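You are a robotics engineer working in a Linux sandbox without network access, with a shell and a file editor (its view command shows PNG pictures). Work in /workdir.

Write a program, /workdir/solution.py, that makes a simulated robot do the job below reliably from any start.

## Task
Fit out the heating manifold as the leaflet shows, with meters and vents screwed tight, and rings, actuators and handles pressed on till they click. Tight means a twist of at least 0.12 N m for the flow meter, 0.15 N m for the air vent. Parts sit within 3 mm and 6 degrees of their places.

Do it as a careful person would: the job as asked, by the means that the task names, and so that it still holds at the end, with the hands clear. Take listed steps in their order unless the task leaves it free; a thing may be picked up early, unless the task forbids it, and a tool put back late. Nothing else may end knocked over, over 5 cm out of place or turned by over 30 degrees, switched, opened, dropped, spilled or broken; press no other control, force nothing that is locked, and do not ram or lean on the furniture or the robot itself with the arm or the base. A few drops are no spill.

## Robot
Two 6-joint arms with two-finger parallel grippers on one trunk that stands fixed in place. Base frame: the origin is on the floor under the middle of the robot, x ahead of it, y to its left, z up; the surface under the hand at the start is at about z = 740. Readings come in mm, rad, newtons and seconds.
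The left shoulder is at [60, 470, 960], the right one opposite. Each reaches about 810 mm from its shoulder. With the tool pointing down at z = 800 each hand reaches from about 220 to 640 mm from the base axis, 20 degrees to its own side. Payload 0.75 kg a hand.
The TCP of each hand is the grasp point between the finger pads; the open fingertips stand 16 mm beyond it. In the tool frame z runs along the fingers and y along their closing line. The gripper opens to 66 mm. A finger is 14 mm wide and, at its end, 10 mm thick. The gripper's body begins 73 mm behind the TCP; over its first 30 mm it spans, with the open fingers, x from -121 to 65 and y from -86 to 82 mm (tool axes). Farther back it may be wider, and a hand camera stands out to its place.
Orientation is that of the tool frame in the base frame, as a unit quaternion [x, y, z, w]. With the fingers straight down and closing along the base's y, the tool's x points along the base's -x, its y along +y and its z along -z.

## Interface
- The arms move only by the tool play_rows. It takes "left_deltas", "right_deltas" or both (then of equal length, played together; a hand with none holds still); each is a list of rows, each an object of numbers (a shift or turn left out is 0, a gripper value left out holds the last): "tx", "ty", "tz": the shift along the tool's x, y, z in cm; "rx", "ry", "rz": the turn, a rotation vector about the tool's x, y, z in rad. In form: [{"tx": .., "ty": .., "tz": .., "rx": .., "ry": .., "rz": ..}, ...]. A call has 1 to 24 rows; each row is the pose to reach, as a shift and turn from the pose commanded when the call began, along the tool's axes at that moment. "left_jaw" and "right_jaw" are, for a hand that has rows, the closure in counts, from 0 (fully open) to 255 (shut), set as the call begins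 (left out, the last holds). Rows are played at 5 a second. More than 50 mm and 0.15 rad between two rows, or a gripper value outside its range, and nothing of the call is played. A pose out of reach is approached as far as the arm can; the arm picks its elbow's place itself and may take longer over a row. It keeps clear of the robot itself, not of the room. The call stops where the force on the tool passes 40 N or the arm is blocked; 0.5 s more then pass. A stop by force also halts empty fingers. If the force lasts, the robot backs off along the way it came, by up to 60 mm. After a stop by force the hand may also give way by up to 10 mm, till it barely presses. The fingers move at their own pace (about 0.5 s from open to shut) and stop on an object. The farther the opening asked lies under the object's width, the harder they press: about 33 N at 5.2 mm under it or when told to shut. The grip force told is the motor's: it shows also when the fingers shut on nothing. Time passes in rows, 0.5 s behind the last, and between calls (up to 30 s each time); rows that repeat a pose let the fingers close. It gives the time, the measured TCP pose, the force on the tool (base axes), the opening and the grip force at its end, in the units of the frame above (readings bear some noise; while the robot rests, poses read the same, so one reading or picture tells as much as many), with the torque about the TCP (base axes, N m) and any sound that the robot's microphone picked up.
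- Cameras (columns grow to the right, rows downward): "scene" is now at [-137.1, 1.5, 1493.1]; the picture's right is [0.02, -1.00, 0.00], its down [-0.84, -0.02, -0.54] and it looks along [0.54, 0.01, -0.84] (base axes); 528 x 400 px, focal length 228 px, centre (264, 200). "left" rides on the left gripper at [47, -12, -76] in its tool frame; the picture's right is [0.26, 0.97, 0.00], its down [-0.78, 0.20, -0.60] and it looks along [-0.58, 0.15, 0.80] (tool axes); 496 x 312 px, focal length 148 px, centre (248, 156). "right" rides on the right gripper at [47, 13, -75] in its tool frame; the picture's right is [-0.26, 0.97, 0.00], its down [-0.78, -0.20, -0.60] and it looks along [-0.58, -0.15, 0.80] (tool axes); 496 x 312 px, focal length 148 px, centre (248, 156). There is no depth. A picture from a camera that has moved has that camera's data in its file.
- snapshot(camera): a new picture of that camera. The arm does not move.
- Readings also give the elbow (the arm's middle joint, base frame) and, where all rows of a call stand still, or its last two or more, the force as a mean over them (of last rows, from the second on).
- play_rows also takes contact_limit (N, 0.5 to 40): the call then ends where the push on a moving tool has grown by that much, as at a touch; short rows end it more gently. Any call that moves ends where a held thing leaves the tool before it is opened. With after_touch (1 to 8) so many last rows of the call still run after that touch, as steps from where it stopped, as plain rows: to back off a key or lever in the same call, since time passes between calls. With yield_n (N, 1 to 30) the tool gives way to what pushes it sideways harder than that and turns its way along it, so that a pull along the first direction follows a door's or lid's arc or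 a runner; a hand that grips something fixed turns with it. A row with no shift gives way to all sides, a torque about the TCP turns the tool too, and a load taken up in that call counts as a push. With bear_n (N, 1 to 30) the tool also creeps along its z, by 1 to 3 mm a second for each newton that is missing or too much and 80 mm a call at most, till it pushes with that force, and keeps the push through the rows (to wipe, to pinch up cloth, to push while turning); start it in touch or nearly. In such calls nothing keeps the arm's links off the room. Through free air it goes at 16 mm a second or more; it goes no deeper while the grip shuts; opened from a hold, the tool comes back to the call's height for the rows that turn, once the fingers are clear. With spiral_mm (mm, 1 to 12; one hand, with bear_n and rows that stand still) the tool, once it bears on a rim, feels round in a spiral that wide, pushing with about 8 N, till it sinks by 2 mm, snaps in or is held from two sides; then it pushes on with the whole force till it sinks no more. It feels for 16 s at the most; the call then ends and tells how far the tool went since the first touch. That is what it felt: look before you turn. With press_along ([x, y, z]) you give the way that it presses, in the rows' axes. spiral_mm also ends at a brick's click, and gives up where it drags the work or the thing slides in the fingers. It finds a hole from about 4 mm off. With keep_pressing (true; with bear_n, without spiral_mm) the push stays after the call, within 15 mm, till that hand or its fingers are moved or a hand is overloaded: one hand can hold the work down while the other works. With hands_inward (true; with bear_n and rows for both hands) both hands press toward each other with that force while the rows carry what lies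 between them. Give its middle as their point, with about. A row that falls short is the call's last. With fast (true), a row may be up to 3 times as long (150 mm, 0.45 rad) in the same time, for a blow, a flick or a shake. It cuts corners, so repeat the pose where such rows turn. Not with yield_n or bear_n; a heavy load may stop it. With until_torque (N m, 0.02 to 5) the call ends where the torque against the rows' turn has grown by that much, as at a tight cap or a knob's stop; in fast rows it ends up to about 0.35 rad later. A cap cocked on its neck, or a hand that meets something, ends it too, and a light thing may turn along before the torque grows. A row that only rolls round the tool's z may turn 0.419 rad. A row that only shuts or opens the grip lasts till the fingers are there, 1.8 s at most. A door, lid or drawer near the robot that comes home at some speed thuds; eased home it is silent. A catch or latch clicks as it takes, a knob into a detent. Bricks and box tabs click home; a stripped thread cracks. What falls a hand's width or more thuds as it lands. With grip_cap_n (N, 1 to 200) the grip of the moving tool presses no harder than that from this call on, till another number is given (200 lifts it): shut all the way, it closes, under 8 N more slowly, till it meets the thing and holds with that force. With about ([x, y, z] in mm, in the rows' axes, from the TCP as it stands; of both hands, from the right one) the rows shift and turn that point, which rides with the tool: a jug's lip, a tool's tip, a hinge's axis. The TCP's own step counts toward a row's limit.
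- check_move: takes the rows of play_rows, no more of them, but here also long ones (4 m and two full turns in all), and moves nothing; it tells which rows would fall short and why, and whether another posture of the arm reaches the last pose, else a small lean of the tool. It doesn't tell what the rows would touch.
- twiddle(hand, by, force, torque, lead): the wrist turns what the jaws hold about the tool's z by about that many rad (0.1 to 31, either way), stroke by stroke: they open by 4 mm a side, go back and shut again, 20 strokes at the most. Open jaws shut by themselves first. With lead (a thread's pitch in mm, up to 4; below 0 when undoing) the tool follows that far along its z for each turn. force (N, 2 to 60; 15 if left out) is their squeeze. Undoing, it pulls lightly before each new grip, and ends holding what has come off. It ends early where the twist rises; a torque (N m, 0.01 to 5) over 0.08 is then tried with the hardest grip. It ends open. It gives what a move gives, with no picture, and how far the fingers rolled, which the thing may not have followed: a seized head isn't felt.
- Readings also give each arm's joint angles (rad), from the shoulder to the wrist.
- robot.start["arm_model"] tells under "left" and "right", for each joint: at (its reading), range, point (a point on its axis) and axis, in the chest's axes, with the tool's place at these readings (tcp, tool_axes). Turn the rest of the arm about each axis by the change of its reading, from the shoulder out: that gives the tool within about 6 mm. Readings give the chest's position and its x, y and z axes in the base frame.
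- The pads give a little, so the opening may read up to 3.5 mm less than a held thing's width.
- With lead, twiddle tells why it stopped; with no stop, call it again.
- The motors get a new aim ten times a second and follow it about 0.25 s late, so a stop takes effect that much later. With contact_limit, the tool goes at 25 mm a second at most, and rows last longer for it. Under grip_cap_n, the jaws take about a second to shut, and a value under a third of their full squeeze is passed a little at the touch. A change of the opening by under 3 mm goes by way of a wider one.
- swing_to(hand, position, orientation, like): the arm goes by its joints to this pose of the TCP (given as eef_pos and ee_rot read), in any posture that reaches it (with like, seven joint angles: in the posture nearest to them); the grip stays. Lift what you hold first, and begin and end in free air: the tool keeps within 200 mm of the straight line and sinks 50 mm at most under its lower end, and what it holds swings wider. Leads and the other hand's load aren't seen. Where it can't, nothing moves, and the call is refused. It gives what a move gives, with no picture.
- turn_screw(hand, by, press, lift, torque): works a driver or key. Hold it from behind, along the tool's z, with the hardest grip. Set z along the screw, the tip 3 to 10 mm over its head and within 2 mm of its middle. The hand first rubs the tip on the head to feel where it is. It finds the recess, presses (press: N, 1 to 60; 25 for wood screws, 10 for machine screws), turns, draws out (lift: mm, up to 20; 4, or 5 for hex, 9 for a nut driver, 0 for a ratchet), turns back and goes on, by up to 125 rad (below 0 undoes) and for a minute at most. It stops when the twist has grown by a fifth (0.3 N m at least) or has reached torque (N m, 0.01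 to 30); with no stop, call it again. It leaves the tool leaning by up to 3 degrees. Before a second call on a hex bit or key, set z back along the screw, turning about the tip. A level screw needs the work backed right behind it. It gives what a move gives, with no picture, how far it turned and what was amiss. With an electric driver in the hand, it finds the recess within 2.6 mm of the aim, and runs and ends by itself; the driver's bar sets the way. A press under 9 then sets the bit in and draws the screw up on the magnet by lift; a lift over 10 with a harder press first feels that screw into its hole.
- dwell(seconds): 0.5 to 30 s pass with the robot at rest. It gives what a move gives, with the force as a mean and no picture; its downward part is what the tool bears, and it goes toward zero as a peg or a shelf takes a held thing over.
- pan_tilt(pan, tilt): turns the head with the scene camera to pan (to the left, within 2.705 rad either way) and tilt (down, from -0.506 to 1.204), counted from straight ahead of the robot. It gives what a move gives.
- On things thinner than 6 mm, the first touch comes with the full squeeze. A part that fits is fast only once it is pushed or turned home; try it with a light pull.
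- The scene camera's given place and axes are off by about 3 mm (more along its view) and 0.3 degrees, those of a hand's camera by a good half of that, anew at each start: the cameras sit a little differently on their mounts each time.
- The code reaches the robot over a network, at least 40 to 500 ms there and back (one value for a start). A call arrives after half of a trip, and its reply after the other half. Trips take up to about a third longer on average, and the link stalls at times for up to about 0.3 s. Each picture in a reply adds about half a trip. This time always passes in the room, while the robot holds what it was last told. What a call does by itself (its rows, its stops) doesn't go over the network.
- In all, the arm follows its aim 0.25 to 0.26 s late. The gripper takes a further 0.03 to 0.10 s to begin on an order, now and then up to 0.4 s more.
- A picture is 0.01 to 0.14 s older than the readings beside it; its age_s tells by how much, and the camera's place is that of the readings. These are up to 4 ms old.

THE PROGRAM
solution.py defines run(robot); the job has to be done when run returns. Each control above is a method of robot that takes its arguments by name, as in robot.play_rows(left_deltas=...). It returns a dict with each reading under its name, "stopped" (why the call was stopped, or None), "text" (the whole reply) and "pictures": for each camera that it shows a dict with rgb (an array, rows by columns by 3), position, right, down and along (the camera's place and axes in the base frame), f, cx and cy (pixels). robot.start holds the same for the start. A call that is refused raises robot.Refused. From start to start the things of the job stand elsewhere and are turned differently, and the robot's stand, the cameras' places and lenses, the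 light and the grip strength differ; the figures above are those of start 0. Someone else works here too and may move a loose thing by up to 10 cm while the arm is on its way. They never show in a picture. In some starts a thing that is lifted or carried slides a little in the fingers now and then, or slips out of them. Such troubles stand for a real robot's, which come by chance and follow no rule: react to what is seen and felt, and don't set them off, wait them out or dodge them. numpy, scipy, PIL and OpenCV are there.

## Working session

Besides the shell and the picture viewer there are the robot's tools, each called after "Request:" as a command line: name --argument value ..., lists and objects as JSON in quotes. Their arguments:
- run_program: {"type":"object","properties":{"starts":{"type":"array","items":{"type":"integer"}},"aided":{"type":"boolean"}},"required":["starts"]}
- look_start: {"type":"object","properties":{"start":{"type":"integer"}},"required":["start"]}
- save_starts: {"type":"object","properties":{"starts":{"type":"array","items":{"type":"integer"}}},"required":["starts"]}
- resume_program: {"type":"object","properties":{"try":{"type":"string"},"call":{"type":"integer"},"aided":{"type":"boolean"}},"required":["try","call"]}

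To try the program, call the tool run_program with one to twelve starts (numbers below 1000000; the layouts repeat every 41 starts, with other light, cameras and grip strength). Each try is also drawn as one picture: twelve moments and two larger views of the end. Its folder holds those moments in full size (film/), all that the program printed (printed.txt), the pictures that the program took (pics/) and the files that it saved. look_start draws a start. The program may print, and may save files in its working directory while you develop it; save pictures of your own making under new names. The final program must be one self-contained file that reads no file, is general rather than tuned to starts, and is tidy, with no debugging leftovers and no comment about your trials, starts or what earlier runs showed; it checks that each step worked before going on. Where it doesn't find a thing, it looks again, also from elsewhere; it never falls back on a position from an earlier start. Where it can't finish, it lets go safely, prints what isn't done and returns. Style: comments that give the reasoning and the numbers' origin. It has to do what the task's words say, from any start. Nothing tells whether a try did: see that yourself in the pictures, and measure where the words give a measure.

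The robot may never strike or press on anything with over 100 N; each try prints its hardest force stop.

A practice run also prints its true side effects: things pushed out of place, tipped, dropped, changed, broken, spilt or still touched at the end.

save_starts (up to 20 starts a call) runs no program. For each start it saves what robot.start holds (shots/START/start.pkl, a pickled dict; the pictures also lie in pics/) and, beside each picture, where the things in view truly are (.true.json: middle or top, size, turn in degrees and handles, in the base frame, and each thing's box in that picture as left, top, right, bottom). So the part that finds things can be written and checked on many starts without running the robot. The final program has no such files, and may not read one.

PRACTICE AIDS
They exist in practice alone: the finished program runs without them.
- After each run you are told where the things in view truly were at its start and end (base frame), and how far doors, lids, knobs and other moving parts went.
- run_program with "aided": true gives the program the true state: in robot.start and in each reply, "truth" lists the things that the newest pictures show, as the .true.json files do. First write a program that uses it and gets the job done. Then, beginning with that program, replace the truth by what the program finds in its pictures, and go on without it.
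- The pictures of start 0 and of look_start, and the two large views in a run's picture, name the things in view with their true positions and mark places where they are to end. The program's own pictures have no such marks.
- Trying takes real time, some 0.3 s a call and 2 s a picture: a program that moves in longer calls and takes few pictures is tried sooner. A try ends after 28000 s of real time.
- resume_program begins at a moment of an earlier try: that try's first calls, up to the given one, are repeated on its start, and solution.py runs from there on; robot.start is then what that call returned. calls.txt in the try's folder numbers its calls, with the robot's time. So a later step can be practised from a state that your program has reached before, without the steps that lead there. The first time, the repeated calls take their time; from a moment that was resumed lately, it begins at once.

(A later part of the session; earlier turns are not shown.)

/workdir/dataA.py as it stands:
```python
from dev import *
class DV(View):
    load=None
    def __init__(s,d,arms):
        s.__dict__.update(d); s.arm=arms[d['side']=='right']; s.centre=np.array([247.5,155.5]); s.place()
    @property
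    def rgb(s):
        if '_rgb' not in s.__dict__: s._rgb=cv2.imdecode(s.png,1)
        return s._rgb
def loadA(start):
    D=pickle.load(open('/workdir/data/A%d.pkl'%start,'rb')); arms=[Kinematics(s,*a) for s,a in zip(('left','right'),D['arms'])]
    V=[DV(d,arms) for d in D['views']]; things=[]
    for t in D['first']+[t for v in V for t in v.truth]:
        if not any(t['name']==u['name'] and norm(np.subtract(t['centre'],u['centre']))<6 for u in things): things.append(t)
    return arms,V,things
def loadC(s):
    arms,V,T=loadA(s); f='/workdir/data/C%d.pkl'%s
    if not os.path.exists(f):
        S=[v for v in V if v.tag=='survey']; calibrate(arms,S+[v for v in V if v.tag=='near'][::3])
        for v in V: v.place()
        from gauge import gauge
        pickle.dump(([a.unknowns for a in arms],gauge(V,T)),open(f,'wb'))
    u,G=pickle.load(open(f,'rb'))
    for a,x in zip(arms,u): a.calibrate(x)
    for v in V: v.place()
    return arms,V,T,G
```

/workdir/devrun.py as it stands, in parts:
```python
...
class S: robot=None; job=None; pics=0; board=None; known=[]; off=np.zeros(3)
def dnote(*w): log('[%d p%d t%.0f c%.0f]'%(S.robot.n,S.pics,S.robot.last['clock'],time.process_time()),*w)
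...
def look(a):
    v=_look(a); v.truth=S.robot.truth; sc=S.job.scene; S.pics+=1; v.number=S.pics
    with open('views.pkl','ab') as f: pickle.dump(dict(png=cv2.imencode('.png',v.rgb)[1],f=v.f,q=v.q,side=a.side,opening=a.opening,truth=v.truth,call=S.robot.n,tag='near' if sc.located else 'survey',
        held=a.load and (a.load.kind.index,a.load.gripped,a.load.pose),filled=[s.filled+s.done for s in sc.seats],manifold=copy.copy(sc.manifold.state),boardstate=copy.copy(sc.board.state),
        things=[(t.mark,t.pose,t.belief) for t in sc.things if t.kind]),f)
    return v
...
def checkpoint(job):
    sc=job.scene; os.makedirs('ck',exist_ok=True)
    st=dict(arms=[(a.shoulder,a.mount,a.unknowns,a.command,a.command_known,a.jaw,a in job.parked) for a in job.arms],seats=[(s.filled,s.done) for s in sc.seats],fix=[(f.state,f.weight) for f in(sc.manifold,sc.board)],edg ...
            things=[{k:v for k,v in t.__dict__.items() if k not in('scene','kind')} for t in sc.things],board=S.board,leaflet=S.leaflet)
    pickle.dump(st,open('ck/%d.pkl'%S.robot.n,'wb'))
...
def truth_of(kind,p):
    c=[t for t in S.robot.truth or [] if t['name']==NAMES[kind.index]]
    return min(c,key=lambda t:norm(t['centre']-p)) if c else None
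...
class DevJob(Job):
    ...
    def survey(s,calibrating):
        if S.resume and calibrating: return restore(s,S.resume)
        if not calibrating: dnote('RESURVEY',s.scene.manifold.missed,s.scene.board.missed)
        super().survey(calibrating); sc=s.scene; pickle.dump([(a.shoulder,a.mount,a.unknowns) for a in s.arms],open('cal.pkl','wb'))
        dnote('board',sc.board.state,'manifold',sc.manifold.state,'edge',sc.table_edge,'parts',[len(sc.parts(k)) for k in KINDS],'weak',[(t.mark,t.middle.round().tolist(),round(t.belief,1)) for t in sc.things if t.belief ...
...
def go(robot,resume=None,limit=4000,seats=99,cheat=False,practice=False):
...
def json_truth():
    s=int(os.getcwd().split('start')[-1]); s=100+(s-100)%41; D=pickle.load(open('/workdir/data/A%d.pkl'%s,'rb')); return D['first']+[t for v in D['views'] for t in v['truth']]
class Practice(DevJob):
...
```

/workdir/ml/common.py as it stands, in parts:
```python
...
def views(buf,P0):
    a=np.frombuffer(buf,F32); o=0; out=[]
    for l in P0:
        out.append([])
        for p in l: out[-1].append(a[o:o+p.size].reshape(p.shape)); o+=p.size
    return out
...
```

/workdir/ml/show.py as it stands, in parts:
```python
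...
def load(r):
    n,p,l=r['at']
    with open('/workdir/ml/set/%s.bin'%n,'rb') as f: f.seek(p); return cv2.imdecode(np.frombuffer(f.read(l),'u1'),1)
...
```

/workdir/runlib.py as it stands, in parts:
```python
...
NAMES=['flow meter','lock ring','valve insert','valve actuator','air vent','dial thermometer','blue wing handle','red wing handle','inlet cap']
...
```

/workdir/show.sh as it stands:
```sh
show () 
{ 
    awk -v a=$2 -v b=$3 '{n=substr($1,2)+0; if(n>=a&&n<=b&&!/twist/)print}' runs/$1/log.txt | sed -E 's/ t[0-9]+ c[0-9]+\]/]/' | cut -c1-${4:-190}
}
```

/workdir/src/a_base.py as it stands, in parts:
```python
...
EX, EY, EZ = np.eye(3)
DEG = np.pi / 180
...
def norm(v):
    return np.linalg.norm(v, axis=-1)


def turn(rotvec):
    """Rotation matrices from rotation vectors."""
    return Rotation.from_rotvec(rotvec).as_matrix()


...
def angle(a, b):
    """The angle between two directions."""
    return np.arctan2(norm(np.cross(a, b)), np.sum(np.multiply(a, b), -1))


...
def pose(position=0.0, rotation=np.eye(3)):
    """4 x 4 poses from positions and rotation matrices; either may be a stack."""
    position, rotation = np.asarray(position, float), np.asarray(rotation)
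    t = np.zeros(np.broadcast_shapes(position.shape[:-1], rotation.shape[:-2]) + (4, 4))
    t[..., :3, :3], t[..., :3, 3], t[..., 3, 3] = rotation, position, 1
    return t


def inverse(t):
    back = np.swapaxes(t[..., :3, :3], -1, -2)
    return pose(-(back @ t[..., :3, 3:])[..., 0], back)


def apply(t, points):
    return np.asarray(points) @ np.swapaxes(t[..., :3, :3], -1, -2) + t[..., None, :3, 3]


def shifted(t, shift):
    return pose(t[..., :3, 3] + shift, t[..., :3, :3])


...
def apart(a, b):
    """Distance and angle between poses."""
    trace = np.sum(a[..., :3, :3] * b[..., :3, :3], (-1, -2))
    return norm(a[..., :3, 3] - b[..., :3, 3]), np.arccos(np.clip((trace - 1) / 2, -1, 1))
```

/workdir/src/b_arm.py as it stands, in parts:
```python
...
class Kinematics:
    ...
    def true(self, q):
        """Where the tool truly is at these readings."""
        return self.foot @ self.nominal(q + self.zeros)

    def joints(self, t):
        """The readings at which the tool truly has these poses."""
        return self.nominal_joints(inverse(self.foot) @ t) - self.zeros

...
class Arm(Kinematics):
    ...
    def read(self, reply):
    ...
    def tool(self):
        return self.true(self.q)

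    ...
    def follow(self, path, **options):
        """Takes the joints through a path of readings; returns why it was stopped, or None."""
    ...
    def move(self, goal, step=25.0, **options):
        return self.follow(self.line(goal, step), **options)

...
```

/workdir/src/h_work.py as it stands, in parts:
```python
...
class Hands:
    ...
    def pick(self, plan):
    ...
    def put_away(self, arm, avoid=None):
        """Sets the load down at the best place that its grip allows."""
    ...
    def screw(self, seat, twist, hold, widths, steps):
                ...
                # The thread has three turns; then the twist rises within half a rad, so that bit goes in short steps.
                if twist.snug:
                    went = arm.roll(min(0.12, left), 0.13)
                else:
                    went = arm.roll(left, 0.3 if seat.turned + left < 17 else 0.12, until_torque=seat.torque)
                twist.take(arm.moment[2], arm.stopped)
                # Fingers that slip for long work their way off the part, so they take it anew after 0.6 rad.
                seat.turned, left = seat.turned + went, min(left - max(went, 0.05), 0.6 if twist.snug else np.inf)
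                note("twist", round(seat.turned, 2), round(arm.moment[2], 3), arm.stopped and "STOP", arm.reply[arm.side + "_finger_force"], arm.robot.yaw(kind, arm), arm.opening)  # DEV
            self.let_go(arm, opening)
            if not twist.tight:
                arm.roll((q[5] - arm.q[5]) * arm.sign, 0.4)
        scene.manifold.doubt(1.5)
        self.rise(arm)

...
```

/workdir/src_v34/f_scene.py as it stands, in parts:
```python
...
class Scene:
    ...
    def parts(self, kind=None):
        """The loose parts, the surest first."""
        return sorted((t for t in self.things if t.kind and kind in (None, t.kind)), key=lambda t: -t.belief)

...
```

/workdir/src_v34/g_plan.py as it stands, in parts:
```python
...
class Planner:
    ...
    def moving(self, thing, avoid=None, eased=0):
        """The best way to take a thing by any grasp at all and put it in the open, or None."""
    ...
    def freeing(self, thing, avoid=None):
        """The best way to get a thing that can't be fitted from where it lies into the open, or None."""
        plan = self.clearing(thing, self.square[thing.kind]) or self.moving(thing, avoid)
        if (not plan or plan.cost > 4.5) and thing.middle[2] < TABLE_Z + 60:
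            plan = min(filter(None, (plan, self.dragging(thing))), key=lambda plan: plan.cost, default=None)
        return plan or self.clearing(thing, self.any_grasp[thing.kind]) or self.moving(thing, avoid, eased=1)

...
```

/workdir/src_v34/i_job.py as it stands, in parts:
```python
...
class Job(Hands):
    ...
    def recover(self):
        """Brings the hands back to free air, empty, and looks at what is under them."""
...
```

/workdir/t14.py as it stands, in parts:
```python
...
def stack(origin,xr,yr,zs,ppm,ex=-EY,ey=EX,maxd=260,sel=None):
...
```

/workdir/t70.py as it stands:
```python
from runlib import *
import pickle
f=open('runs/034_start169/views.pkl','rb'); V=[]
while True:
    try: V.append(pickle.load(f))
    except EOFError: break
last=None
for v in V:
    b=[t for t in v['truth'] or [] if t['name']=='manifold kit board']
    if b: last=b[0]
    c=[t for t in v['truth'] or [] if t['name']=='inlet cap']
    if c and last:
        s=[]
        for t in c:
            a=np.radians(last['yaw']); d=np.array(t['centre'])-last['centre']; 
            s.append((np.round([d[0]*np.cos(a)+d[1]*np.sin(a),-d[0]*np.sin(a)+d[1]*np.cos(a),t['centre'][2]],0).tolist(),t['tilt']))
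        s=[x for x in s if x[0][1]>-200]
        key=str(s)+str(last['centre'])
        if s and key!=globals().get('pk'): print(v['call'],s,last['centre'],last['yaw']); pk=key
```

```bash
cd /workdir; cat > t71.py <<'E'
from runlib import *
import json
for s in range(0,41):
    T=json.load(open('shots/%d/pics/000_scene.true.json'%s))
    if isinstance(T,dict): T=T.get('things',T)
    b=next((t for t in T if t['name']=='manifold kit board'),None); seen=[]
    if b is None: print(s,'no board'); continue
    for t in T:
        if t['name'] in NAMES:
            k=KINDS[NAMES.index(t['name'])]; d=np.array(t['centre'])-b['centre']
            for x,y,r,top in SLEEVES:
                e=np.hypot(d[0]+.5-x,d[1]-y); R=7.5 if k.winged else k.stack[0][0] if t['tilt']<90 else k.stack[-1][0]
                if 3<e<r+R-1.5: print(s,len(T),t['name'],np.round(d[:2]),t['centre'][2],'tilt',t['tilt'],'overlap %.1f'%(r+R-e),'sleeve',x,y)
E
python t71.py; grep -h "inlet cap" runs/033_start169/log.txt | cut -c1-150 | head -20; tail -2 runs/033_start169/log.txt | cut -c1-200;  tail -2 runs/027_start128/log.txt | cut -c1-200; grep -h "inlet cap" runs/025_start118/log.txt | cut -c1-150 | head -20
```

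```text
0 no board
1 no board
2 no board
3 no board
4 no board
5 no board
6 no board
7 no board
8 no board
9 no board
10 no board
11 no board
12 no board
13 no board
14 no board
15 no board
16 no board
17 no board
18 no board
19 no board
20 no board
21 no board
22 no board
23 no board
24 no board
25 no board
26 no board
27 no board
28 no board
29 no board
30 no board
31 no board
32 no board
33 no board
34 no board
35 no board
36 no board
37 no board
38 no board
39 no board
40 no board
[81 p34 t177 c21] inlet cap on the red bar at -187: the left arm goes for the inlet cap at [291. -99. 750.]
[102 p37 t220 c22] inlet cap on the red bar at -187: the right arm goes for the inlet cap at [424.  34. 764.]
[128 p41 t277 c23] looking for a inlet cap
[131 p42 t287 c24] inlet cap on the red bar at -187: the right arm goes for the inlet cap at [361. -17. 773.]
[169 p46 t360 c24] the inlet cap on the red bar at -187 stuck 17 mm short
[193 p48 t404 c25] the inlet cap on the red bar at -187 stuck 17 mm short
[203 p50 t422 c26] inlet cap on the red bar at -187: the right arm goes for the inlet cap at [361. -18. 773.]
[234 p54 t491 c26] the inlet cap on the red bar at -187 stuck 17 mm short
[244 p56 t513 c28] inlet cap on the red bar at -187: the right arm goes for the inlet cap at [360. -16. 773.]
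[253 p58 t526 c28] looking for a inlet cap
[336 p84 t757 c33] inlet cap on the blue bar at -187: the left arm goes for the inlet cap at [406. 133. 765.]
[351 p87 t792 c34] the inlet cap slipped out
[639 p185 t1539 c52] inlet cap on the blue bar at -187: the right arm goes for the inlet cap at [450.  51. 793.]
[654 p187 t1566 c52] the inlet cap slipped out

[864 p283 t1980 c93] END real 1324 s; not done: ['flow meter on the red bar at 50', 'flow meter on the red bar at 0']
[2269 p545 t5104 c218] no valve insert could be got at
[2270 p545 t5109 c218] END real 3937 s; not done: ['valve insert on the blue bar at -50', 'actuator on the blue bar at 50']
```

```bash
cd /workdir; cat > t71.py <<'E'
from runlib import *
import json
L={}
for p in sorted(glob.glob('runs/0[23]*_start*/views.pkl')):
    s=int(p.split('start')[1].split('/')[0]); T=[]
    with open(p,'rb') as f:
        for i in range(32):
            try: v=pickle.load(f)
            except EOFError: break
            if isinstance(v,dict) and v.get('truth') and v.get('tag')=='survey': T+=v['truth']
    if T and any(t['name']=='manifold kit board' for t in T): L[s%41]=T
for s in range(100,126):
    D=pickle.load(open('data/A%d.pkl'%s,'rb')); L[s%41]=D['first']+[t for v in D['views'] for t in v['truth']]
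print(sorted(set(range(41))-set(L)))
out={}
for s,T in sorted(L.items()):
    b=next(t for t in T if t['name']=='manifold kit board'); seen=[]
    for t in T:
        if t['name'] in NAMES and not any(n==t['name'] and norm(np.array(t['centre'])-c)<8 for n,c in seen):
            seen.append((t['name'],np.array(t['centre']))); k=KINDS[NAMES.index(t['name'])]; d=np.array(t['centre'])-b['centre']
            for x,y,r,top in SLEEVES:
                e=np.hypot(d[0]+.5-x,d[1]-y); R=7.5 if k.winged else k.stack[0][0] if t['tilt']<45 else k.stack[-1][0] if t['tilt']>135 else 8
                if 5.5<e<r+R-1.5: print(s,t['name'],np.round(d[:2]),t['centre'][2],'tilt',t['tilt'],'overlap %.1f'%(r+R-e),'sleeve',x,y)
    out[s]=(b,seen)
    if len(seen)!=20: print(s,'parts',len(seen))
pickle.dump(L,open('data/layouts.pkl','wb'))
E
python t71.py
```

```text
[]
1 inlet cap [ 14. 112.] 764.0 tilt 0 overlap 1.7 sleeve 36 134
4 flow meter [18. 75.] 775.0 tilt 68 overlap 3.9 sleeve 36 76.5
5 inlet cap [-44.  38.] 765.0 tilt 0 overlap 10.3 sleeve -32 19
36 inlet cap [ 15. 137.] 765.0 tilt 0 overlap 11.8 sleeve 36 134
40 parts 21
```

```bash
cd /workdir; python t70.py | tail -n +70 | cut -c1-140 | awk 'NR%2==1' | head -40; . ./show.sh; show 034_start169 1420 2400 130 | head -50
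```

```text
1560 [([-38.0, -43.0, 767.0], 0), ([170.0, 138.0, 819.0], 90)] [465.0, 57.0, 758.0] -119.0
1573 [([170.0, 138.0, 819.0], 90)] [465.0, 57.0, 758.0] -119.0
1586 [([170.0, 138.0, 819.0], 90)] [465.0, 57.0, 758.0] -119.0
1610 [([-32.0, -43.0, 848.0], 20), ([259.0, 351.0, 819.0], 90)] [378.0, 259.0, 824.0] -127.0
1637 [([-37.0, -44.0, 777.0], 3), ([246.0, 357.0, 819.0], 90)] [359.0, 250.0, 767.0] -126.0
1660 [([-37.0, -43.0, 778.0], 4), ([107.0, 360.0, 819.0], 90)] [360.0, 188.0, 766.0] -141.0
1694 [([-42.0, -69.0, 781.0], 2), ([72.0, 419.0, 819.0], 90)] [363.0, 243.0, 768.0] -151.0
1734 [([-37.0, -44.0, 781.0], 2)] [358.0, 267.0, 768.0] -148.0
1740 [([-37.0, -44.0, 781.0], 2)] [358.0, 267.0, 768.0] -148.0
1751 [([-37.0, -44.0, 781.0], 2)] [358.0, 267.0, 768.0] -148.0
1763 [([-37.0, -44.0, 781.0], 2)] [358.0, 267.0, 768.0] -148.0
1782 [([-38.0, -43.0, 769.0], 0)] [399.0, 188.0, 758.0] -176.0
1814 [([-37.0, -43.0, 769.0], 0)] [399.0, 188.0, 758.0] -176.0
1820 [([-37.0, -43.0, 769.0], 0)] [399.0, 188.0, 758.0] -176.0
1840 [([-80.0, 353.0, 819.0], 90)] [399.0, 188.0, 758.0] -176.0
1844 [([-80.0, 353.0, 819.0], 90)] [399.0, 188.0, 758.0] -176.0
1848 [([-37.0, -43.0, 769.0], 0)] [399.0, 188.0, 758.0] -176.0
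1872 [([-37.0, -43.0, 769.0], 0), ([-80.0, 353.0, 819.0], 90)] [399.0, 188.0, 758.0] -176.0
1881 [([-37.0, -43.0, 769.0], 0), ([-80.0, 353.0, 819.0], 90)] [399.0, 188.0, 758.0] -176.0
1923 [([27.0, 172.0, 769.0], 0), ([-80.0, 353.0, 819.0], 90)] [399.0, 188.0, 758.0] -176.0
1934 [([-36.0, -42.0, 769.0], 0), ([-149.0, 136.0, 819.0], 90)] [349.0, -28.0, 757.0] -178.0
1951 [([-37.0, -41.0, 769.0], 0), ([-157.0, 104.0, 819.0], 90)] [344.0, -58.0, 757.0] -179.0
1991 [([-157.0, 104.0, 819.0], 90)] [344.0, -58.0, 757.0] -179.0
2012 [([-157.0, 104.0, 819.0], 90)] [344.0, -58.0, 757.0] -179.0
2024 [([-37.0, -41.0, 769.0], 0), ([-157.0, 104.0, 819.0], 90)] [344.0, -58.0, 757.0] -179.0
2067 [([-37.0, -43.0, 769.0], 1), ([-165.0, 122.0, 819.0], 90)] [328.0, -52.0, 757.0] -175.0
2109 [([-37.0, -43.0, 769.0], 1), ([-165.0, 122.0, 819.0], 90)] [328.0, -52.0, 757.0] -175.0
2120 [([-37.0, -43.0, 769.0], 1)] [328.0, -52.0, 757.0] -175.0
2128 [([-165.0, 122.0, 819.0], 90)] [328.0, -52.0, 757.0] -175.0
[1458 p214] board [462.91  29.02   5.73] manifold [ 446.42 -344.51    4.69] edge 253.0 parts [1, 0, 0, 0, 0, 0, 0, 0, 1] weak [(np
[1460 p215] inlet cap on the blue bar at -187: the left arm goes for the inlet cap at [445.  83. 766.]
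[1484 p217] the inlet cap slipped out
[1487 p218] looking for a inlet cap
[1490 p219] inlet cap on the blue bar at -187: the left arm goes for the inlet cap at [443. 111. 764.]
[1500 p221] the fingers met something on their way to the inlet cap
[1503 p222] inlet cap on the blue bar at -187: the left arm goes for the inlet cap at [442. 111. 764.]
[1514 p224] the fingers met something on their way to the inlet cap
[1515 p224] RESURVEY 1 30
[1592 p260] board [462.46  57.46   5.77] manifold [ 446.19 -344.4     4.69] edge 253.0 parts [0, 0, 0, 0, 0, 0, 0, 0, 1] weak [] c
[1594 p261] inlet cap on the blue bar at -187: the left arm goes for the inlet cap at [443. 111. 766.]
[1612 p264]    release w 38.0 slid [-0.8  0.4] 3.0 true-est [4.4 1.7 1.5] tilt 2 2
[1615 p264] inlet cap on the blue bar at -187: the left arm goes for the inlet cap at [344. 282. 750.]
[1617 p265] the inlet cap isn't where it was
[1619 p266] inlet cap on the blue bar at -187: the left arm goes for the inlet cap at [350. 287. 776.]
[1634 p268] the inlet cap slipped out
[1637 p269] looking for a inlet cap
[1640 p270] inlet cap on the blue bar at -187: the left arm goes for the inlet cap at [343. 305. 776.]
[1655 p273] the inlet cap slipped out
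[1660 p274] looking for a inlet cap
[1662 p275] inlet cap on the blue bar at -187: the left arm goes for the inlet cap at [359. 245. 778.]
[1673 p277] the inlet cap slipped out
[1676 p278] looking for a inlet cap
[1679 p279] inlet cap on the blue bar at -187: the left arm goes for the inlet cap at [372. 300. 780.]
[1689 p281] the inlet cap slipped out
[1690 p281] RESURVEY 0 26
[1761 p313] the way was stopped: out of reach
[1763 p314] inlet cap on the blue bar at -187: the left arm goes for the inlet cap at [364. 324. 781.]
[1776 p316] the inlet cap slipped out
[1779 p317] looking for a inlet cap
[1782 p318] inlet cap on the blue bar at -187: the left arm goes for the inlet cap at [432. 235. 764.]
[1798 p320] the fingers met something on their way to the inlet cap
[1799 p320] RESURVEY 0 30
[1876 p355] board [396.87 188.28   4.78] manifold [ 446.23 -344.5     4.69] edge 253.0 parts [0, 0, 0, 0, 0, 0, 0, 0, 1] weak [(np
[1878 p356] inlet cap on the blue bar at -187: the left arm goes for the inlet cap at [431. 233. 769.]
[1891 p358] the inlet cap slipped out
[1894 p359] looking for a inlet cap
[1897 p360] inlet cap on the blue bar at -187: the left arm goes for the inlet cap at [388.  16. 768.]
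[1918 p362] the inlet cap slipped out
[1923 p363] looking for a inlet cap
[1925 p364] inlet cap on the blue bar at -187: the right arm goes for the inlet cap at [381.  16. 768.]
[1941 p366] the inlet cap slipped out
[1944 p366] RESURVEY 2 26
[2016 p398] the way was stopped: out of reach
[2018 p399] inlet cap on the blue bar at -187: the left arm goes for the inlet cap at [377. -15. 769.]
[2038 p401] the inlet cap slipped out
[2041 p402] looking for a inlet cap
[2047 p403] inlet cap on the blue bar at -187: the left arm goes for the inlet cap at [359.  -6. 765.]
[2064 p405] the fingers met something on their way to the inlet cap
[2065 p405] RESURVEY 0 25
```

```bash
cd /workdir; cat dev.py | head -60; grep -n "left the tool" runs/034_start169/calls.log | cut -c1-60
```

```text
import sys; sys.path.insert(0,'/workdir/src')
import pickle,time,os
from c_calib import *
np.set_printoptions(linewidth=220,suppress=True,precision=2)
def log(*a):
    with open('log.txt','a') as f: print(*a,file=f)
def extra(r): return ' '.join(l for l in r['text'].split('\n') if not l.startswith(('left_','right_','left j','right j','clock','chest','head','truth')))[:400]
class Rec:
    """logs calls"""
    def __init__(s,robot): s._r=robot; s.start=robot.start; s.Refused=robot.Refused; s.n=0; s.truth=robot.start.get('truth'); s.last=robot.start
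    def __getattr__(s,k):
        f=getattr(s._r,k)
        def g(**kw):
            r=f(**kw); s.n+=1
            if 'truth' in r: s.truth=r['truth']
            if 'clock' in r: s.last=r
            with open('calls.log','a') as fl:
                o={a:(len(b) if a.endswith('deltas') else b) for a,b in kw.items() if a not in('position','orientation','like')}
                print(s.n,r.get('clock'),k,o,*((r['left_width'],r['right_width'],r['left_eef_pos'],r['right_eef_pos'],r['left_ft_force'],r['right_ft_force'],extra(r)) if 'clock' in r else ()),file=fl)
            return r
        return g
def park(arm):
    arm.swing(arm.joints(pointing_down([330,-500*arm.sign,1060])))
def survey_poses(arm,n,seed=0,z=(940,1000)):
    rng=np.random.default_rng(seed); out=[]
    while len(out)<n:
        p=np.array([rng.uniform(300,600),rng.uniform(-450,100) if arm.sign>0 else rng.uniform(-50,400),rng.uniform(*z)])
        az=np.arctan2(p[1]-arm.shoulder[1],p[0]-60); t=rng.uniform(0,.45); a=rng.uniform(0,2*np.pi)
        T=pointing_down(p,az+rng.uniform(-2.3,2.3),(t*np.cos(a),t*np.sin(a)))
        if arm.reaches(T): out.append(T)
    q=arm.joints(np.array(out)); return q[np.argsort(q[:,5])]
def startup(robot,n=16,dwell=True):
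    arms=[Arm(robot,'left'),Arm(robot,'right')]; V=[]
    park(arms[1])
    for a in arms:
        for q in survey_poses(a,n):
            a.swing(q)
            if dwell: a.read(robot.dwell(seconds=0.5))
            V.append(a.look())
        park(a)
    t=time.time(); log('calib',calibrate(arms,V),time.time()-t,[a.unknowns/CALIBRATION_SPREAD for a in arms])
    return arms,V
def vdict(v,**k): return dict(rgb=v.rgb,camera=v.camera,tool=v.tool,f=v.f,side=v.arm.side,opening=v.opening,q=v.q,**k)
class PV(View):
    load=None
    def __init__(s,d): s.__dict__.update(d); s.eye=s.camera[:3,3]; s.centre=np.array([247.5,155.5])
def save_cal(arms,name='cal.pkl'): pickle.dump([(a.shoulder,a.mount,a.unknowns) for a in arms],open(name,'wb'))
def load_cal(robot,name):
    arms=[]
    for side,(sh,m,u) in zip(('left','right'),pickle.load(open(name,'rb'))):
        a=Arm.__new__(Arm); Kinematics.__init__(a,side,sh,m); a.calibrate(u); a.robot,a.side,a.jaw,a.load,a.clicked=robot,side,0,None,False; a.read(robot.start); a.forget_command(); arms.append(a)
    return arms

def _swing(self,q):
    self.command=q-self.sag(q)+STICTION*np.tanh((q-self.q)/0.01); self.command_known=False; self.restate_command()
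Arm.swing=_swing
1358:1358 2457.9 play_rows {'left_deltas': 23, 'left_jaw': 2
1484:1484 2685.2 play_rows {'left_deltas': 9, 'left_jaw': 25
1634:1634 2977.0 play_rows {'left_deltas': 6, 'left_jaw': 25
1673:1673 3048.4 play_rows {'left_deltas': 23, 'left_jaw': 2
1689:1689 3075.5 play_rows {'left_deltas': 23, 'left_jaw': 2
1776:1776 3242.5 play_rows {'left_deltas': 23, 'left_jaw': 2
1891:1891 3457.2 play_rows {'left_deltas': 23, 'left_jaw': 2
1918:1918 3502.0 play_rows {'left_deltas': 6, 'left_jaw': 25
2038:2038 3738.5 play_rows {'left_deltas': 7, 'left_jaw': 25
```

```bash
cd /workdir; cp -r src src_v35; cat > exp_wedge.py <<'E'
import devrun
from devrun import *
class Wedge(DevJob):
    def state(s,arm,tag):
        arm.look(); T=S.robot.truth; b=next((t for t in T if t['name']=='manifold kit board'),None); c=truth_of(CAP,arm.tool[:3,3])
        dnote(tag,'tool',(arm.tool[:3,3]-s.t0[:3,3]).round(1),'F',arm.force.round(1),'M',arm.moment.round(2),'w',arm.opening,'cap',c and (c['centre'],c['tilt'],c['yaw']),'board',b and (b['centre'],b['tilt'],b['yaw']))
    def lift(s,arm,seat):
        s.t0=t0=arm.tool; s.state(arm,'gripped'); dnote('lean',angle(t0[:3,2],-EZ)/DEG,t0[:3,1],arm.reply[arm.side+'_finger_force'])
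        for dz in (4,8,12,16,20):
            arm.move(shifted(t0,dz*EZ),4); s.state(arm,'up %d'%dz)
        for i in range(3):
            arm.read(S.robot.dwell(seconds=30)); s.state(arm,'dwell')
        g=shifted(t0,20*EZ)
        for name,ax,amp in (('twist',EZ,.15),('rock x',t0[:3,0],.1),('rock y',t0[:3,1],.15)):
            for i in range(2):
                path=[pose(g[:3,3],turn(ax*amp*np.sin(k*np.pi/3))@g[:3,:3]) for k in range(1,67)]
                arm.follow(arm.joints(np.array(path))); s.state(arm,name+' %s'%arm.stopped)
        for i in range(6):
            arm.read(S.robot.dwell(seconds=30)); s.state(arm,'dwell')
        raise SystemExit
    def work(s):
        s.survey(True); sc=s.scene
        th=min(sc.parts(CAP),key=lambda t:min(norm(apply(inverse(sc.board.pose),[t.middle])[0][:2]-[x,y]) for x,y,_,_ in SLEEVES))
        dnote('cap',th.middle,apply(inverse(sc.board.pose),[th.middle])[0]); checkpoint(s)
        for i in range(6):
            try:
                plan=s.planner.moving(th) or s.planner.freeing(th); dnote(plan.cost,plan.thing.kind.name)
                if plan.thing is not th:
                    s.lift=lambda a,b:DevJob.lift(s,a,b); s.pick(plan); s.put_away(plan.arm,th.middle); del s.lift
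                else: s.pick(plan)
            except s.troubles as e: dnote(e); s.recover()
devrun.Practice=Wedge
E
cat > solution.py <<'E'
import sys; sys.path.insert(0,'/workdir')
import exp_wedge
from devrun import go
def run(robot): go(robot,limit=2400,practice=True)
E
```

```text
(no output)
```

Request:
run_program --starts '[169,118]' --aided true

```text
start 169: the program ran to its end; ended at 560 s after 138 calls; force stops 0; side effects: none; picture: runs/035_start169/film.png
truly, at the start (base frame, mm): valve insert middle [358.0, 329.0, 755.0], turned 172.0 degrees; valve insert middle [362.0, 35.0, 769.0], turned -50.0 degrees; dial thermometer middle [526.0, 54.0, 771.0], turned -78.0 degrees; inlet cap middle [408.0, 133.0, 765.0], turned -168.0 degrees; dial thermometer middle [419.0, 227.0, 771.0], turned 43.0 degrees; inlet cap middle [295.0, -99.0, 750.0], turned 155.0 degrees; flow meter middle [303.0, 253.0, 776.0], turned -99.0 degrees; lock ring middle [464.0, 308.0, 746.0], turned 76.0 degrees; valve actuator middle [553.0, 149.0, 780.0], turned -114.0 degrees; flow meter middle [651.0, 235.0, 776.0], turned 13.0 degrees; lock ring middle [293.0, 85.0, 746.0], turned 174.0 degrees; valve actuator middle [634.0, 134.0, 766.0], turned -141.0 degrees; flow meter middle [359.0, 195.0, 790.0], turned -142.0 degrees; lock ring middle [308.0, 319.0, 746.0], turned -56.0 degrees; valve actuator middle [611.0, 292.0, 766.0], turned 82.0 degrees; air vent middle [546.0, 318.0, 773.0], turned 169.0 degrees
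truly, at the end (base frame, mm): valve insert middle [358.0, 329.0, 755.0], turned 172.0 degrees; valve insert middle [530.0, 228.0, 769.0], turned -24.0 degrees; valve insert middle [358.0, 41.0, 769.0], turned -48.0 degrees; dial thermometer middle [521.0, 65.0, 771.0], turned -76.0 degrees; inlet cap middle [401.0, 140.0, 766.0], turned -166.0 degrees; dial thermometer middle [409.0, 234.0, 771.0], turned 45.0 degrees; inlet cap middle [295.0, -99.0, 750.0], turned 155.0 degrees; flow meter middle [299.0, 253.0, 776.0], turned -97.0 degrees; lock ring middle [464.0, 308.0, 746.0], turned 76.0 degrees; valve actuator middle [544.0, 161.0, 780.0], turned -112.0 degrees; lock ring middle [293.0, 85.0, 746.0], turned 174.0 degrees; valve actuator middle [634.0, 134.0, 766.0], turned -141.0 degrees; flow meter middle [350.0, 201.0, 790.0], turned -140.0 degrees; lock ring middle [308.0, 319.0, 746.0], turned -56.0 degrees; valve actuator middle [611.0, 292.0, 766.0], turned 82.0 degrees; air vent middle [546.0, 318.0, 773.0], turned 169.0 degrees
truly, parts that move: brown site box right inner wall turns from 90 (shut) to 0 (open) degrees: 0 at the start, 0 to 0 on the way, 0 at the end; brown site box right wall top turns from 90 (shut) to 0 (open) degrees: 0 at the start, 0 to 0 on the way, 0 at the end; brown site box right outer wall turns from 90 (shut) to 0 (open) degrees: 0 at the start, 0 to 0 on the way, 0 at the end; brown site box right back ear turns from 90 (shut) to 0 (open) degrees: 0 at the start, 0 to 0 on the way, 0 at the end; brown site box front wall turns from 90 (shut) to 0 (open) degrees: 0 at the start, 0 to 0 on the way, 0 at the end; brown site box right lid wing turns from 90 (shut) to 0 (open) degrees: 0 at the start, 0 to 0 on the way, 0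 at the end; brown site box back wall turns from 90 (shut) to 0 (open) degrees: -0 at the start, -0 to -0 on the way, -0 at the end

start 118: the program ran to its end; ended at 591 s after 151 calls; force stops 0; side effects: none; picture: runs/035_start118/film.png
truly, at the start (base frame, mm): valve insert middle [464.0, 13.0, 769.0], turned 76.0 degrees; valve insert middle [371.0, 211.0, 769.0], turned 175.0 degrees; valve insert middle [306.0, 243.0, 755.0], turned -1.0 degrees; dial thermometer middle [396.0, 132.0, 771.0], turned -157.0 degrees; inlet cap middle [382.0, 22.0, 764.0], turned 136.0 degrees; dial thermometer middle [486.0, 173.0, 771.0], turned -178.0 degrees; inlet cap middle [467.0, 232.0, 765.0], turned -4.0 degrees; flow meter middle [305.0, 306.0, 776.0], turned 26.0 degrees; lock ring middle [466.0, 94.0, 760.0], turned -106.0 degrees; valve actuator middle [568.0, 219.0, 780.0], turned -78.0 degrees; flow meter middle [611.0, 267.0, 776.0], turned 177.0 degrees; lock ring middle [527.0, 281.0, 746.0], turned 135.0 degrees; valve actuator middle [648.0, 157.0, 766.0], turned 76.0 degrees; flow meter middle [561.0, -7.0, 790.0], turned -99.0 degrees; lock ring middle [357.0, -70.0, 760.0], turned 64.0 degrees; valve actuator middle [457.0, -61.0, 780.0], turned 96.0 degrees
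truly, at the end (base frame, mm): valve insert middle [469.0, 17.0, 769.0], turned 72.0 degrees; valve insert middle [385.0, 211.0, 769.0], turned -179.0 degrees; valve insert middle [305.0, 243.0, 755.0], turned 1.0 degrees; dial thermometer middle [399.0, 141.0, 767.0], turned -155.0 degrees; inlet cap middle [389.0, 25.0, 764.0], turned 135.0 degrees; dial thermometer middle [534.0, 120.0, 771.0], turned -125.0 degrees; inlet cap middle [486.0, 232.0, 765.0], turned -11.0 degrees; flow meter middle [305.0, 306.0, 776.0], turned 26.0 degrees; lock ring middle [471.0, 92.0, 760.0], turned -107.0 degrees; valve actuator middle [579.0, 213.0, 780.0], turned -79.0 degrees; flow meter middle [612.0, 267.0, 776.0], turned -179.0 degrees; valve actuator middle [648.0, 157.0, 766.0], turned 76.0 degrees; flow meter middle [563.0, -14.0, 790.0], turned -110.0 degrees; lock ring middle [357.0, -61.0, 760.0], turned 61.0 degrees; valve actuator middle [456.0, -57.0, 780.0], turned 92.0 degrees; air vent middle [293.0, 53.0, 773.0], turned -1.0 degrees
truly, parts that move: brown site box right inner wall turns from 90 (shut) to 0 (open) degrees: 0 at the start, 0 to 0 on the way, 0 at the end; brown site box right wall top turns from 90 (shut) to 0 (open) degrees: 0 at the start, 0 to 0 on the way, 0 at the end; brown site box right outer wall turns from 90 (shut) to 0 (open) degrees: 0 at the start, 0 to 0 on the way, 0 at the end; brown site box right back ear turns from 90 (shut) to 0 (open) degrees: 0 at the start, 0 to 0 on the way, 0 at the end; brown site box front wall turns from 90 (shut) to 0 (open) degrees: 0 at the start, 0 to 0 on the way, 0 at the end; brown site box right lid wing turns from 90 (shut) to 0 (open) degrees: 0 at the start, 0 to 0 on the way, 0 at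 the end; brown site box back wall turns from 90 (shut) to 0 (open) degrees: -0 at the start, -0 to -0 on the way, -0 at the end
```

```bash
cd /workdir; . ./show.sh; show 035_start169 0 400 220 | tail -28; show 035_start118 0 400 220 | tail -30
```

```text
[74 p32] calibration: 2000 pairs agree, to 0.37 mm
[74 p32] board [448.84  95.58  -0.  ] manifold [ 447.9  -341.49    4.71] edge 251.5 parts [4, 3, 3, 3, 2, 2, 1, 1, 2] weak [(np.int64(0), [336.0, 171.0, 754.0], np.float64(0.8))] corner [([661.0, 62.0, 740.0], [0.6, -0.0
[74 p32] cap [405.23 133.04 764.33] [-43.73  37.32  24.33]
[74 p32] 0.34383300010495316 inlet cap
[85 p35] gripped tool [0. 0. 0.] F [-2.2  3.8 10.9] M [-0.05  0.21  0.11] w 38.0 cap ([408.0, 133.0, 765.0], 1, -168.0) board ([452.0, 95.0, 758.0], 0, -90.0)
[85 p35] lean 7.944128147576296 [-0.94 -0.34 -0.  ] 32.4
[87 p36] up 4 tool [-1.4  1.2  0.4] F [ 2.8 -4.8 -2.6] M [ 0.03 -0.32 -0.28] w 38.0 cap ([407.0, 134.0, 765.0], 1, -168.0) board ([451.0, 96.0, 758.0], 0, -90.0)
[89 p37] up 8 tool [-2.8  2.4  1.5] F [-0.3 -2.5 -6.1] M [ 0.04 -0.24 -0.34] w 38.0 cap ([405.0, 135.0, 765.0], 1, -168.0) board ([449.0, 97.0, 758.0], 0, -89.0)
[91 p38] up 12 tool [-4.   1.9  3.4] F [  1.8  -2.4 -10.7] M [ 0.04 -0.14 -0.33] w 38.0 cap ([403.0, 135.0, 765.0], 1, -167.0) board ([448.0, 98.0, 758.0], 0, -89.0)
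[93 p39] up 16 tool [-5.1  2.9  5.7] F [-0.6 -0.3 -8.6] M [-0.02  0.09  0.04] w 38.0 cap ([402.0, 137.0, 766.0], 1, -167.0) board ([447.0, 100.0, 758.0], 0, -89.0)
[95 p40] up 20 tool [-5.1  3.6  8.3] F [  1.   -2.9 -11.8] M [ 0.   -0.14 -0.25] w 37.8 cap ([402.0, 139.0, 766.0], 1, -167.0) board ([446.0, 102.0, 759.0], 0, -89.0)
[97 p41] dwell tool [ 2.4 -3.1 26.6] F [ 0.8  0.  -1. ] M [-0.01  0.   -0.04] w 0.0 cap ([401.0, 140.0, 766.0], 1, -166.0) board ([446.0, 104.0, 758.0], 0, -88.0)
[99 p42] dwell tool [ 3.7 -3.  28.8] F [-0.3  0.  -1.1] M [-0.03 -0.01  0.  ] w 0.0 cap ([401.0, 140.0, 766.0], 1, -166.0) board ([446.0, 104.0, 758.0], 0, -88.0)
[101 p43] dwell tool [ 4.3 -3.2 29.7] F [-0.5 -0.6  0.6] M [0.02 0.01 0.  ] w 0.0 cap ([401.0, 140.0, 766.0], 1, -166.0) board ([446.0, 104.0, 758.0], 0, -88.0)
[112 p46] rock x None tool [ 0.2 -0.4 21.1] F [ 3.  -1.5 -1.5] M [ 0.02  0.03 -0.05] w 0.0 cap ([401.0, 140.0, 766.0], 1, -166.0) board ([446.0, 104.0, 758.0], 0, -88.0)
[116 p47] rock x None tool [-0.5 -0.8 20.8] F [ 3.1 -2.1 -1.7] M [0.03 0.03 0.  ] w 0.0 cap ([401.0, 140.0, 766.0], 1, -166.0) board ([446.0, 104.0, 758.0], 0, -88.0)
[121 p48] rock y None tool [ 0.3 -0.3 20.6] F [ 1.9 -1.3 -0.6] M [-0.01  0.    0.03] w 0.0 cap ([401.0, 140.0, 766.0], 1, -166.0) board ([446.0, 104.0, 758.0], 0, -88.0)
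[126 p49] rock y None tool [ 0.1 -0.2 20.3] F [ 1.6 -2.5 -0.9] M [0.06 0.   0.03] w 0.0 cap ([401.0, 140.0, 766.0], 1, -166.0) board ([446.0, 104.0, 758.0], 0, -88.0)
[128 p50] dwell tool [ 0.1  1.2 22.9] F [ 1.  -1.2 -1.7] M [-0.02  0.   -0.01] w 0.0 cap ([401.0, 140.0, 766.0], 1, -166.0) board ([446.0, 104.0, 758.0], 0, -88.0)
[130 p51] dwell tool [ 0.9  1.2 24.7] F [-1.2 -1.   0. ] M [-0.02 -0.01  0.02] w 0.0 cap ([401.0, 140.0, 766.0], 1, -166.0) board ([446.0, 104.0, 758.0], 0, -88.0)
[132 p52] dwell tool [ 1.2  1.2 25.4] F [-0.6 -1.   0. ] M [0.   0.04 0.04] w 0.0 cap ([401.0, 140.0, 766.0], 1, -166.0) board ([446.0, 104.0, 758.0], 0, -88.0)
[134 p53] dwell tool [ 1.2  1.1 25.8] F [ 0.4 -0.6  0.7] M [-0.03 -0.01  0.  ] w 0.0 cap ([401.0, 140.0, 766.0], 1, -166.0) board ([446.0, 104.0, 758.0], 0, -88.0)
[136 p54] dwell tool [ 1.4  1.3 26.1] F [ 0.4 -0.8  0.5] M [-0.01 -0.02  0.01] w 0.0 cap ([401.0, 140.0, 766.0], 1, -166.0) board ([446.0, 104.0, 758.0], 0, -88.0)
[138 p55] dwell tool [ 1.4  1.2 26.2] F [0.3 0.8 0.9] M [-0.01  0.04  0.02] w 0.0 cap ([401.0, 140.0, 766.0], 1, -166.0) board ([446.0, 104.0, 758.0], 0, -88.0)
[138 p55] END real 387 s; not done: ['flow meter on the red bar at 50', 'flow meter on the red bar at 0']
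[74 p32] calibration: 3073 pairs agree, to 0.50 mm
[74 p32] board [454.46  91.67  -0.  ] manifold [ 454.21 -345.06    4.71] edge 257.5 parts [3, 3, 3, 3, 2, 2, 1, 1, 2] weak [] corner [([614.0, 103.0, 740.0], [0.08, -0.99, 0.13]), ([633.0, -320.0, 740.0], [0.53, 0.06, 0.
[74 p32] cap [470.1  228.37 764.31] [ 15.2  136.75  24.31]
[74 p32] 0.3671597117180555 inlet cap
[90 p35] gripped tool [0. 0. 0.] F [ 4.6 -5.7 -8.4] M [ 0.53 -0.87  0.25] w 38.4 cap ([468.0, 232.0, 764.0], 0, -1.0) board ([452.0, 96.0, 759.0], 0, -90.0)
[90 p35] lean 7.366956472572973 [0. 1. 0.] 24.1
[92 p36] up 4 tool [-5.4 -0.8  4.7] F [1.2 0.  0.2] M [ 0.01 -0.06 -0.01] w 0.0 cap ([389.0, 25.0, 764.0], 0, 135.0) board ([462.0, 96.0, 758.0], 0, -93.0)
[95 p37] up 8 tool [-3.3 -1.3  6.9] F [-2.8 -0.5 -2.2] M [0.   0.02 0.03] w 0.0 cap ([389.0, 25.0, 764.0], 0, 135.0) board ([462.0, 96.0, 758.0], 0, -93.0)
[97 p38] up 12 tool [-3.2 -1.6 11.3] F [-1.7  0.  -1.6] M [-0.04 -0.03  0.06] w 0.0 cap ([389.0, 25.0, 764.0], 0, 135.0) board ([462.0, 96.0, 758.0], 0, -93.0)
[99 p39] up 16 tool [-0.6 -0.6 15.9] F [-0.5 -0.5 -1.8] M [-0.04  0.    0.02] w 0.0 cap ([486.0, 232.0, 765.0], 1, -11.0) board ([462.0, 96.0, 758.0], 0, -93.0)
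[101 p40] up 20 tool [ 0.5 -0.9 20.4] F [ 0.1 -0.5 -1.7] M [-0.01  0.02 -0.01] w 0.0 cap ([486.0, 232.0, 765.0], 1, -11.0) board ([462.0, 96.0, 758.0], 0, -93.0)
[103 p41] dwell tool [ 3.9 -1.8 26.1] F [ 0.5 -0.6 -0.1] M [ 0.02 -0.04 -0.02] w 0.0 cap ([486.0, 232.0, 765.0], 1, -11.0) board ([462.0, 96.0, 758.0], 0, -93.0)
[105 p42] dwell tool [ 4.7 -2.  27.9] F [-0.3 -0.6 -0.1] M [ 0.   -0.01  0.02] w 0.0 cap ([486.0, 232.0, 765.0], 1, -11.0) board ([462.0, 96.0, 758.0], 0, -93.0)
[107 p43] dwell tool [ 5.  -2.3 28.8] F [ 0.1 -0.6 -0.6] M [ 0.02 -0.02  0.  ] w 0.0 cap ([486.0, 232.0, 765.0], 1, -11.0) board ([462.0, 96.0, 758.0], 0, -93.0)
[123 p46] rock x None tool [-0.2  0.8 20.8] F [ 2.3 -1.5 -0.6] M [0.05 0.03 0.04] w 0.0 cap ([486.0, 232.0, 765.0], 1, -11.0) board ([462.0, 96.0, 758.0], 0, -93.0)
[127 p47] rock x None tool [-0.6 -0.3 20.3] F [ 2.5 -2.7 -1.1] M [0.01 0.01 0.02] w 0.0 cap ([486.0, 232.0, 765.0], 1, -11.0) board ([462.0, 96.0, 758.0], 0, -93.0)
[133 p48] rock y None tool [-0.4  0.4 21. ] F [-2.4  2.   1.2] M [ 0.   -0.06 -0.01] w 0.0 cap ([486.0, 232.0, 765.0], 1, -11.0) board ([462.0, 96.0, 758.0], 0, -93.0)
[139 p49] rock y None tool [ 0.5  0.1 20.9] F [-2.7  0.5  0.1] M [-0.01 -0.06  0.02] w 0.0 cap ([486.0, 232.0, 765.0], 1, -11.0) board ([462.0, 96.0, 758.0], 0, -93.0)
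[141 p50] dwell tool [ 2.5  0.6 20.8] F [-1.7 -0.2 -0.1] M [0.04 0.04 0.03] w 0.0 cap ([486.0, 232.0, 765.0], 1, -11.0) board ([462.0, 96.0, 758.0], 0, -93.0)
[143 p51] dwell tool [ 2.8  0.9 19.8] F [0.3 0.1 0.1] M [ 0.01 -0.02 -0.03] w 0.0 cap ([486.0, 232.0, 765.0], 1, -11.0) board ([462.0, 96.0, 758.0], 0, -93.0)
[145 p52] dwell tool [ 2.7  1.2 19.5] F [ 0.9 -0.4 -0.2] M [ 0.01 -0.02  0.  ] w 0.0 cap ([486.0, 232.0, 765.0], 1, -11.0) board ([462.0, 96.0, 758.0], 0, -93.0)
[147 p53] dwell tool [ 2.7  1.4 19.2] F [-0.2 -0.6 -0.3] M [-0.02  0.02 -0.01] w 0.0 cap ([486.0, 232.0, 765.0], 1, -11.0) board ([462.0, 96.0, 758.0], 0, -93.0)
[149 p54] dwell tool [ 2.7  1.4 19.1] F [ 0.2 -1.   0.2] M [-0.01  0.   -0.04] w 0.0 cap ([486.0, 232.0, 765.0], 1, -11.0) board ([462.0, 96.0, 758.0], 0, -93.0)
[151 p55] dwell tool [ 2.7  1.4 19. ] F [-0.5  0.7 -0.5] M [-0.03  0.01  0.  ] w 0.0 cap ([486.0, 232.0, 765.0], 1, -11.0) board ([462.0, 96.0, 758.0], 0, -93.0)
[151 p55] END real 405 s; not done: ['flow meter on the red bar at 50', 'flow meter on the red bar at 0']
```

```bash
cd /workdir; cat > exp_wedge.py <<'E'
import devrun
from devrun import *
class Wedge(DevJob):
    def state(s,arm,tag):
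        arm.look(); T=S.robot.truth; b=next((t for t in T if t['name']=='manifold kit board'),None); c=truth_of(CAP,arm.tool[:3,3])
        dnote(tag,'tool',(arm.tool[:3,3]-s.t0[:3,3]).round(1),'F',arm.force.round(1),'M',arm.moment.round(2),'w',arm.opening,'cap',c and (c['centre'],c['tilt'],c['yaw']),'board',b and (b['centre'],b['tilt'],b['yaw']))
    def lift(s,arm,seat):
        s.t0=t0=arm.tool; s.state(arm,'gripped'); dnote('lean',angle(t0[:3,2],-EZ)/DEG,t0[:3,1],arm.reply[arm.side+'_finger_force'])
        g=shifted(t0,6*EZ); c=(t0@arm.load.pose)[:3,3]
        for name,ax,amp in (('rock x',t0[:3,0],.12),('rock x',t0[:3,0],.25),('twist',EZ,.3),('rock y',t0[:3,1],.25)):
            for k in (1,-1,1,-1,0):
                R=turn(ax*amp*k); arm.move(pose(c+6*EZ,R)@shifted(t0,-c)); s.state(arm,name+' %.2f %s got %.2f'%(amp*k,arm.stopped,apart(arm.tool,t0)[1]))
                if arm.opening<20: raise SystemExit
        raise SystemExit
    def work(s):
        s.survey(True); sc=s.scene
        th=min(sc.parts(CAP),key=lambda t:min(norm(apply(inverse(sc.board.pose),[t.middle])[0][:2]-[x,y]) for x,y,_,_ in SLEEVES))
        dnote('cap',th.middle,apply(inverse(sc.board.pose),[th.middle])[0]); checkpoint(s)
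        for i in range(6):
            try:
                plan=s.planner.moving(th) or s.planner.freeing(th); dnote(plan.cost,plan.thing.kind.name)
                s.pick(plan)
            except s.troubles as e: dnote(e); s.recover()
devrun.Practice=Wedge
E
cat > solution.py <<'E'
import sys; sys.path.insert(0,'/workdir')
import exp_wedge
from devrun import go
def run(robot): go(robot,resume='/workdir/runs/035_start169/ck/74.pkl',limit=2400,practice=True)
E
ls runs/035_start169/ck; sed -n 72,76p runs/035_start169/calls.txt | cut -c1-150; sed -n 72,75p runs/035_start169/calls.log | cut -c1-100
```

```text
74.pkl
72 135.5 s snapshot
73 138.8 s play_rows
74 138.9 s snapshot
75 158.3 s play_rows
76 159.6 s play_rows
72 None snapshot {'camera': 'right'}
73 138.8 play_rows {'right_deltas': 12, 'right_jaw': 0} 66.2 66.0 [326.6, 498.8, 1060.7] [297.2, 14.
74 None snapshot {'camera': 'right'}
75 158.3 play_rows {'right_deltas': 23, 'right_jaw': 0} 66.2 66.0 [326.5, 498.9, 1060.9] [348.0, -48
```

Request:
resume_program --try "035_start169" --call 73 --aided true

```text
start 169: the program ran to its end; ended at 177 s after 24 calls; force stops 0; side effects: none; picture: runs/036_start169/film.png
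truly, at the start (base frame, mm): valve insert middle [358.0, 329.0, 755.0], turned 172.0 degrees; valve insert middle [362.0, 35.0, 769.0], turned -50.0 degrees; dial thermometer middle [526.0, 54.0, 771.0], turned -78.0 degrees; inlet cap middle [408.0, 133.0, 765.0], turned -168.0 degrees; dial thermometer middle [419.0, 227.0, 771.0], turned 43.0 degrees; inlet cap middle [295.0, -99.0, 750.0], turned 155.0 degrees; flow meter middle [303.0, 253.0, 776.0], turned -99.0 degrees; lock ring middle [464.0, 308.0, 746.0], turned 76.0 degrees; valve actuator middle [553.0, 149.0, 780.0], turned -114.0 degrees; flow meter middle [651.0, 235.0, 776.0], turned 13.0 degrees; lock ring middle [293.0, 85.0, 746.0], turned 174.0 degrees; valve actuator middle [634.0, 134.0, 766.0], turned -141.0 degrees; flow meter middle [359.0, 195.0, 790.0], turned -142.0 degrees; lock ring middle [308.0, 319.0, 746.0], turned -56.0 degrees; valve actuator middle [611.0, 292.0, 766.0], turned 82.0 degrees; air vent middle [546.0, 318.0, 773.0], turned 169.0 degrees
truly, at the end (base frame, mm): valve insert middle [358.0, 329.0, 755.0], turned 172.0 degrees; valve insert middle [539.0, 220.0, 769.0], turned -26.0 degrees; valve insert middle [362.0, 37.0, 769.0], turned -49.0 degrees; dial thermometer middle [526.0, 57.0, 771.0], turned -78.0 degrees; inlet cap middle [408.0, 135.0, 765.0], turned -168.0 degrees; inlet cap middle [295.0, -99.0, 750.0], turned 155.0 degrees; flow meter middle [304.0, 253.0, 776.0], turned -99.0 degrees; lock ring middle [464.0, 308.0, 746.0], turned 76.0 degrees; valve actuator middle [552.0, 152.0, 780.0], turned -114.0 degrees; flow meter middle [651.0, 235.0, 776.0], turned 13.0 degrees; lock ring middle [293.0, 85.0, 746.0], turned 174.0 degrees;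 valve actuator middle [634.0, 134.0, 766.0], turned -141.0 degrees; flow meter middle [358.0, 197.0, 790.0], turned -142.0 degrees; lock ring middle [308.0, 319.0, 746.0], turned -56.0 degrees; valve actuator middle [611.0, 292.0, 766.0], turned 82.0 degrees; air vent middle [546.0, 318.0, 773.0], turned 169.0 degrees
```

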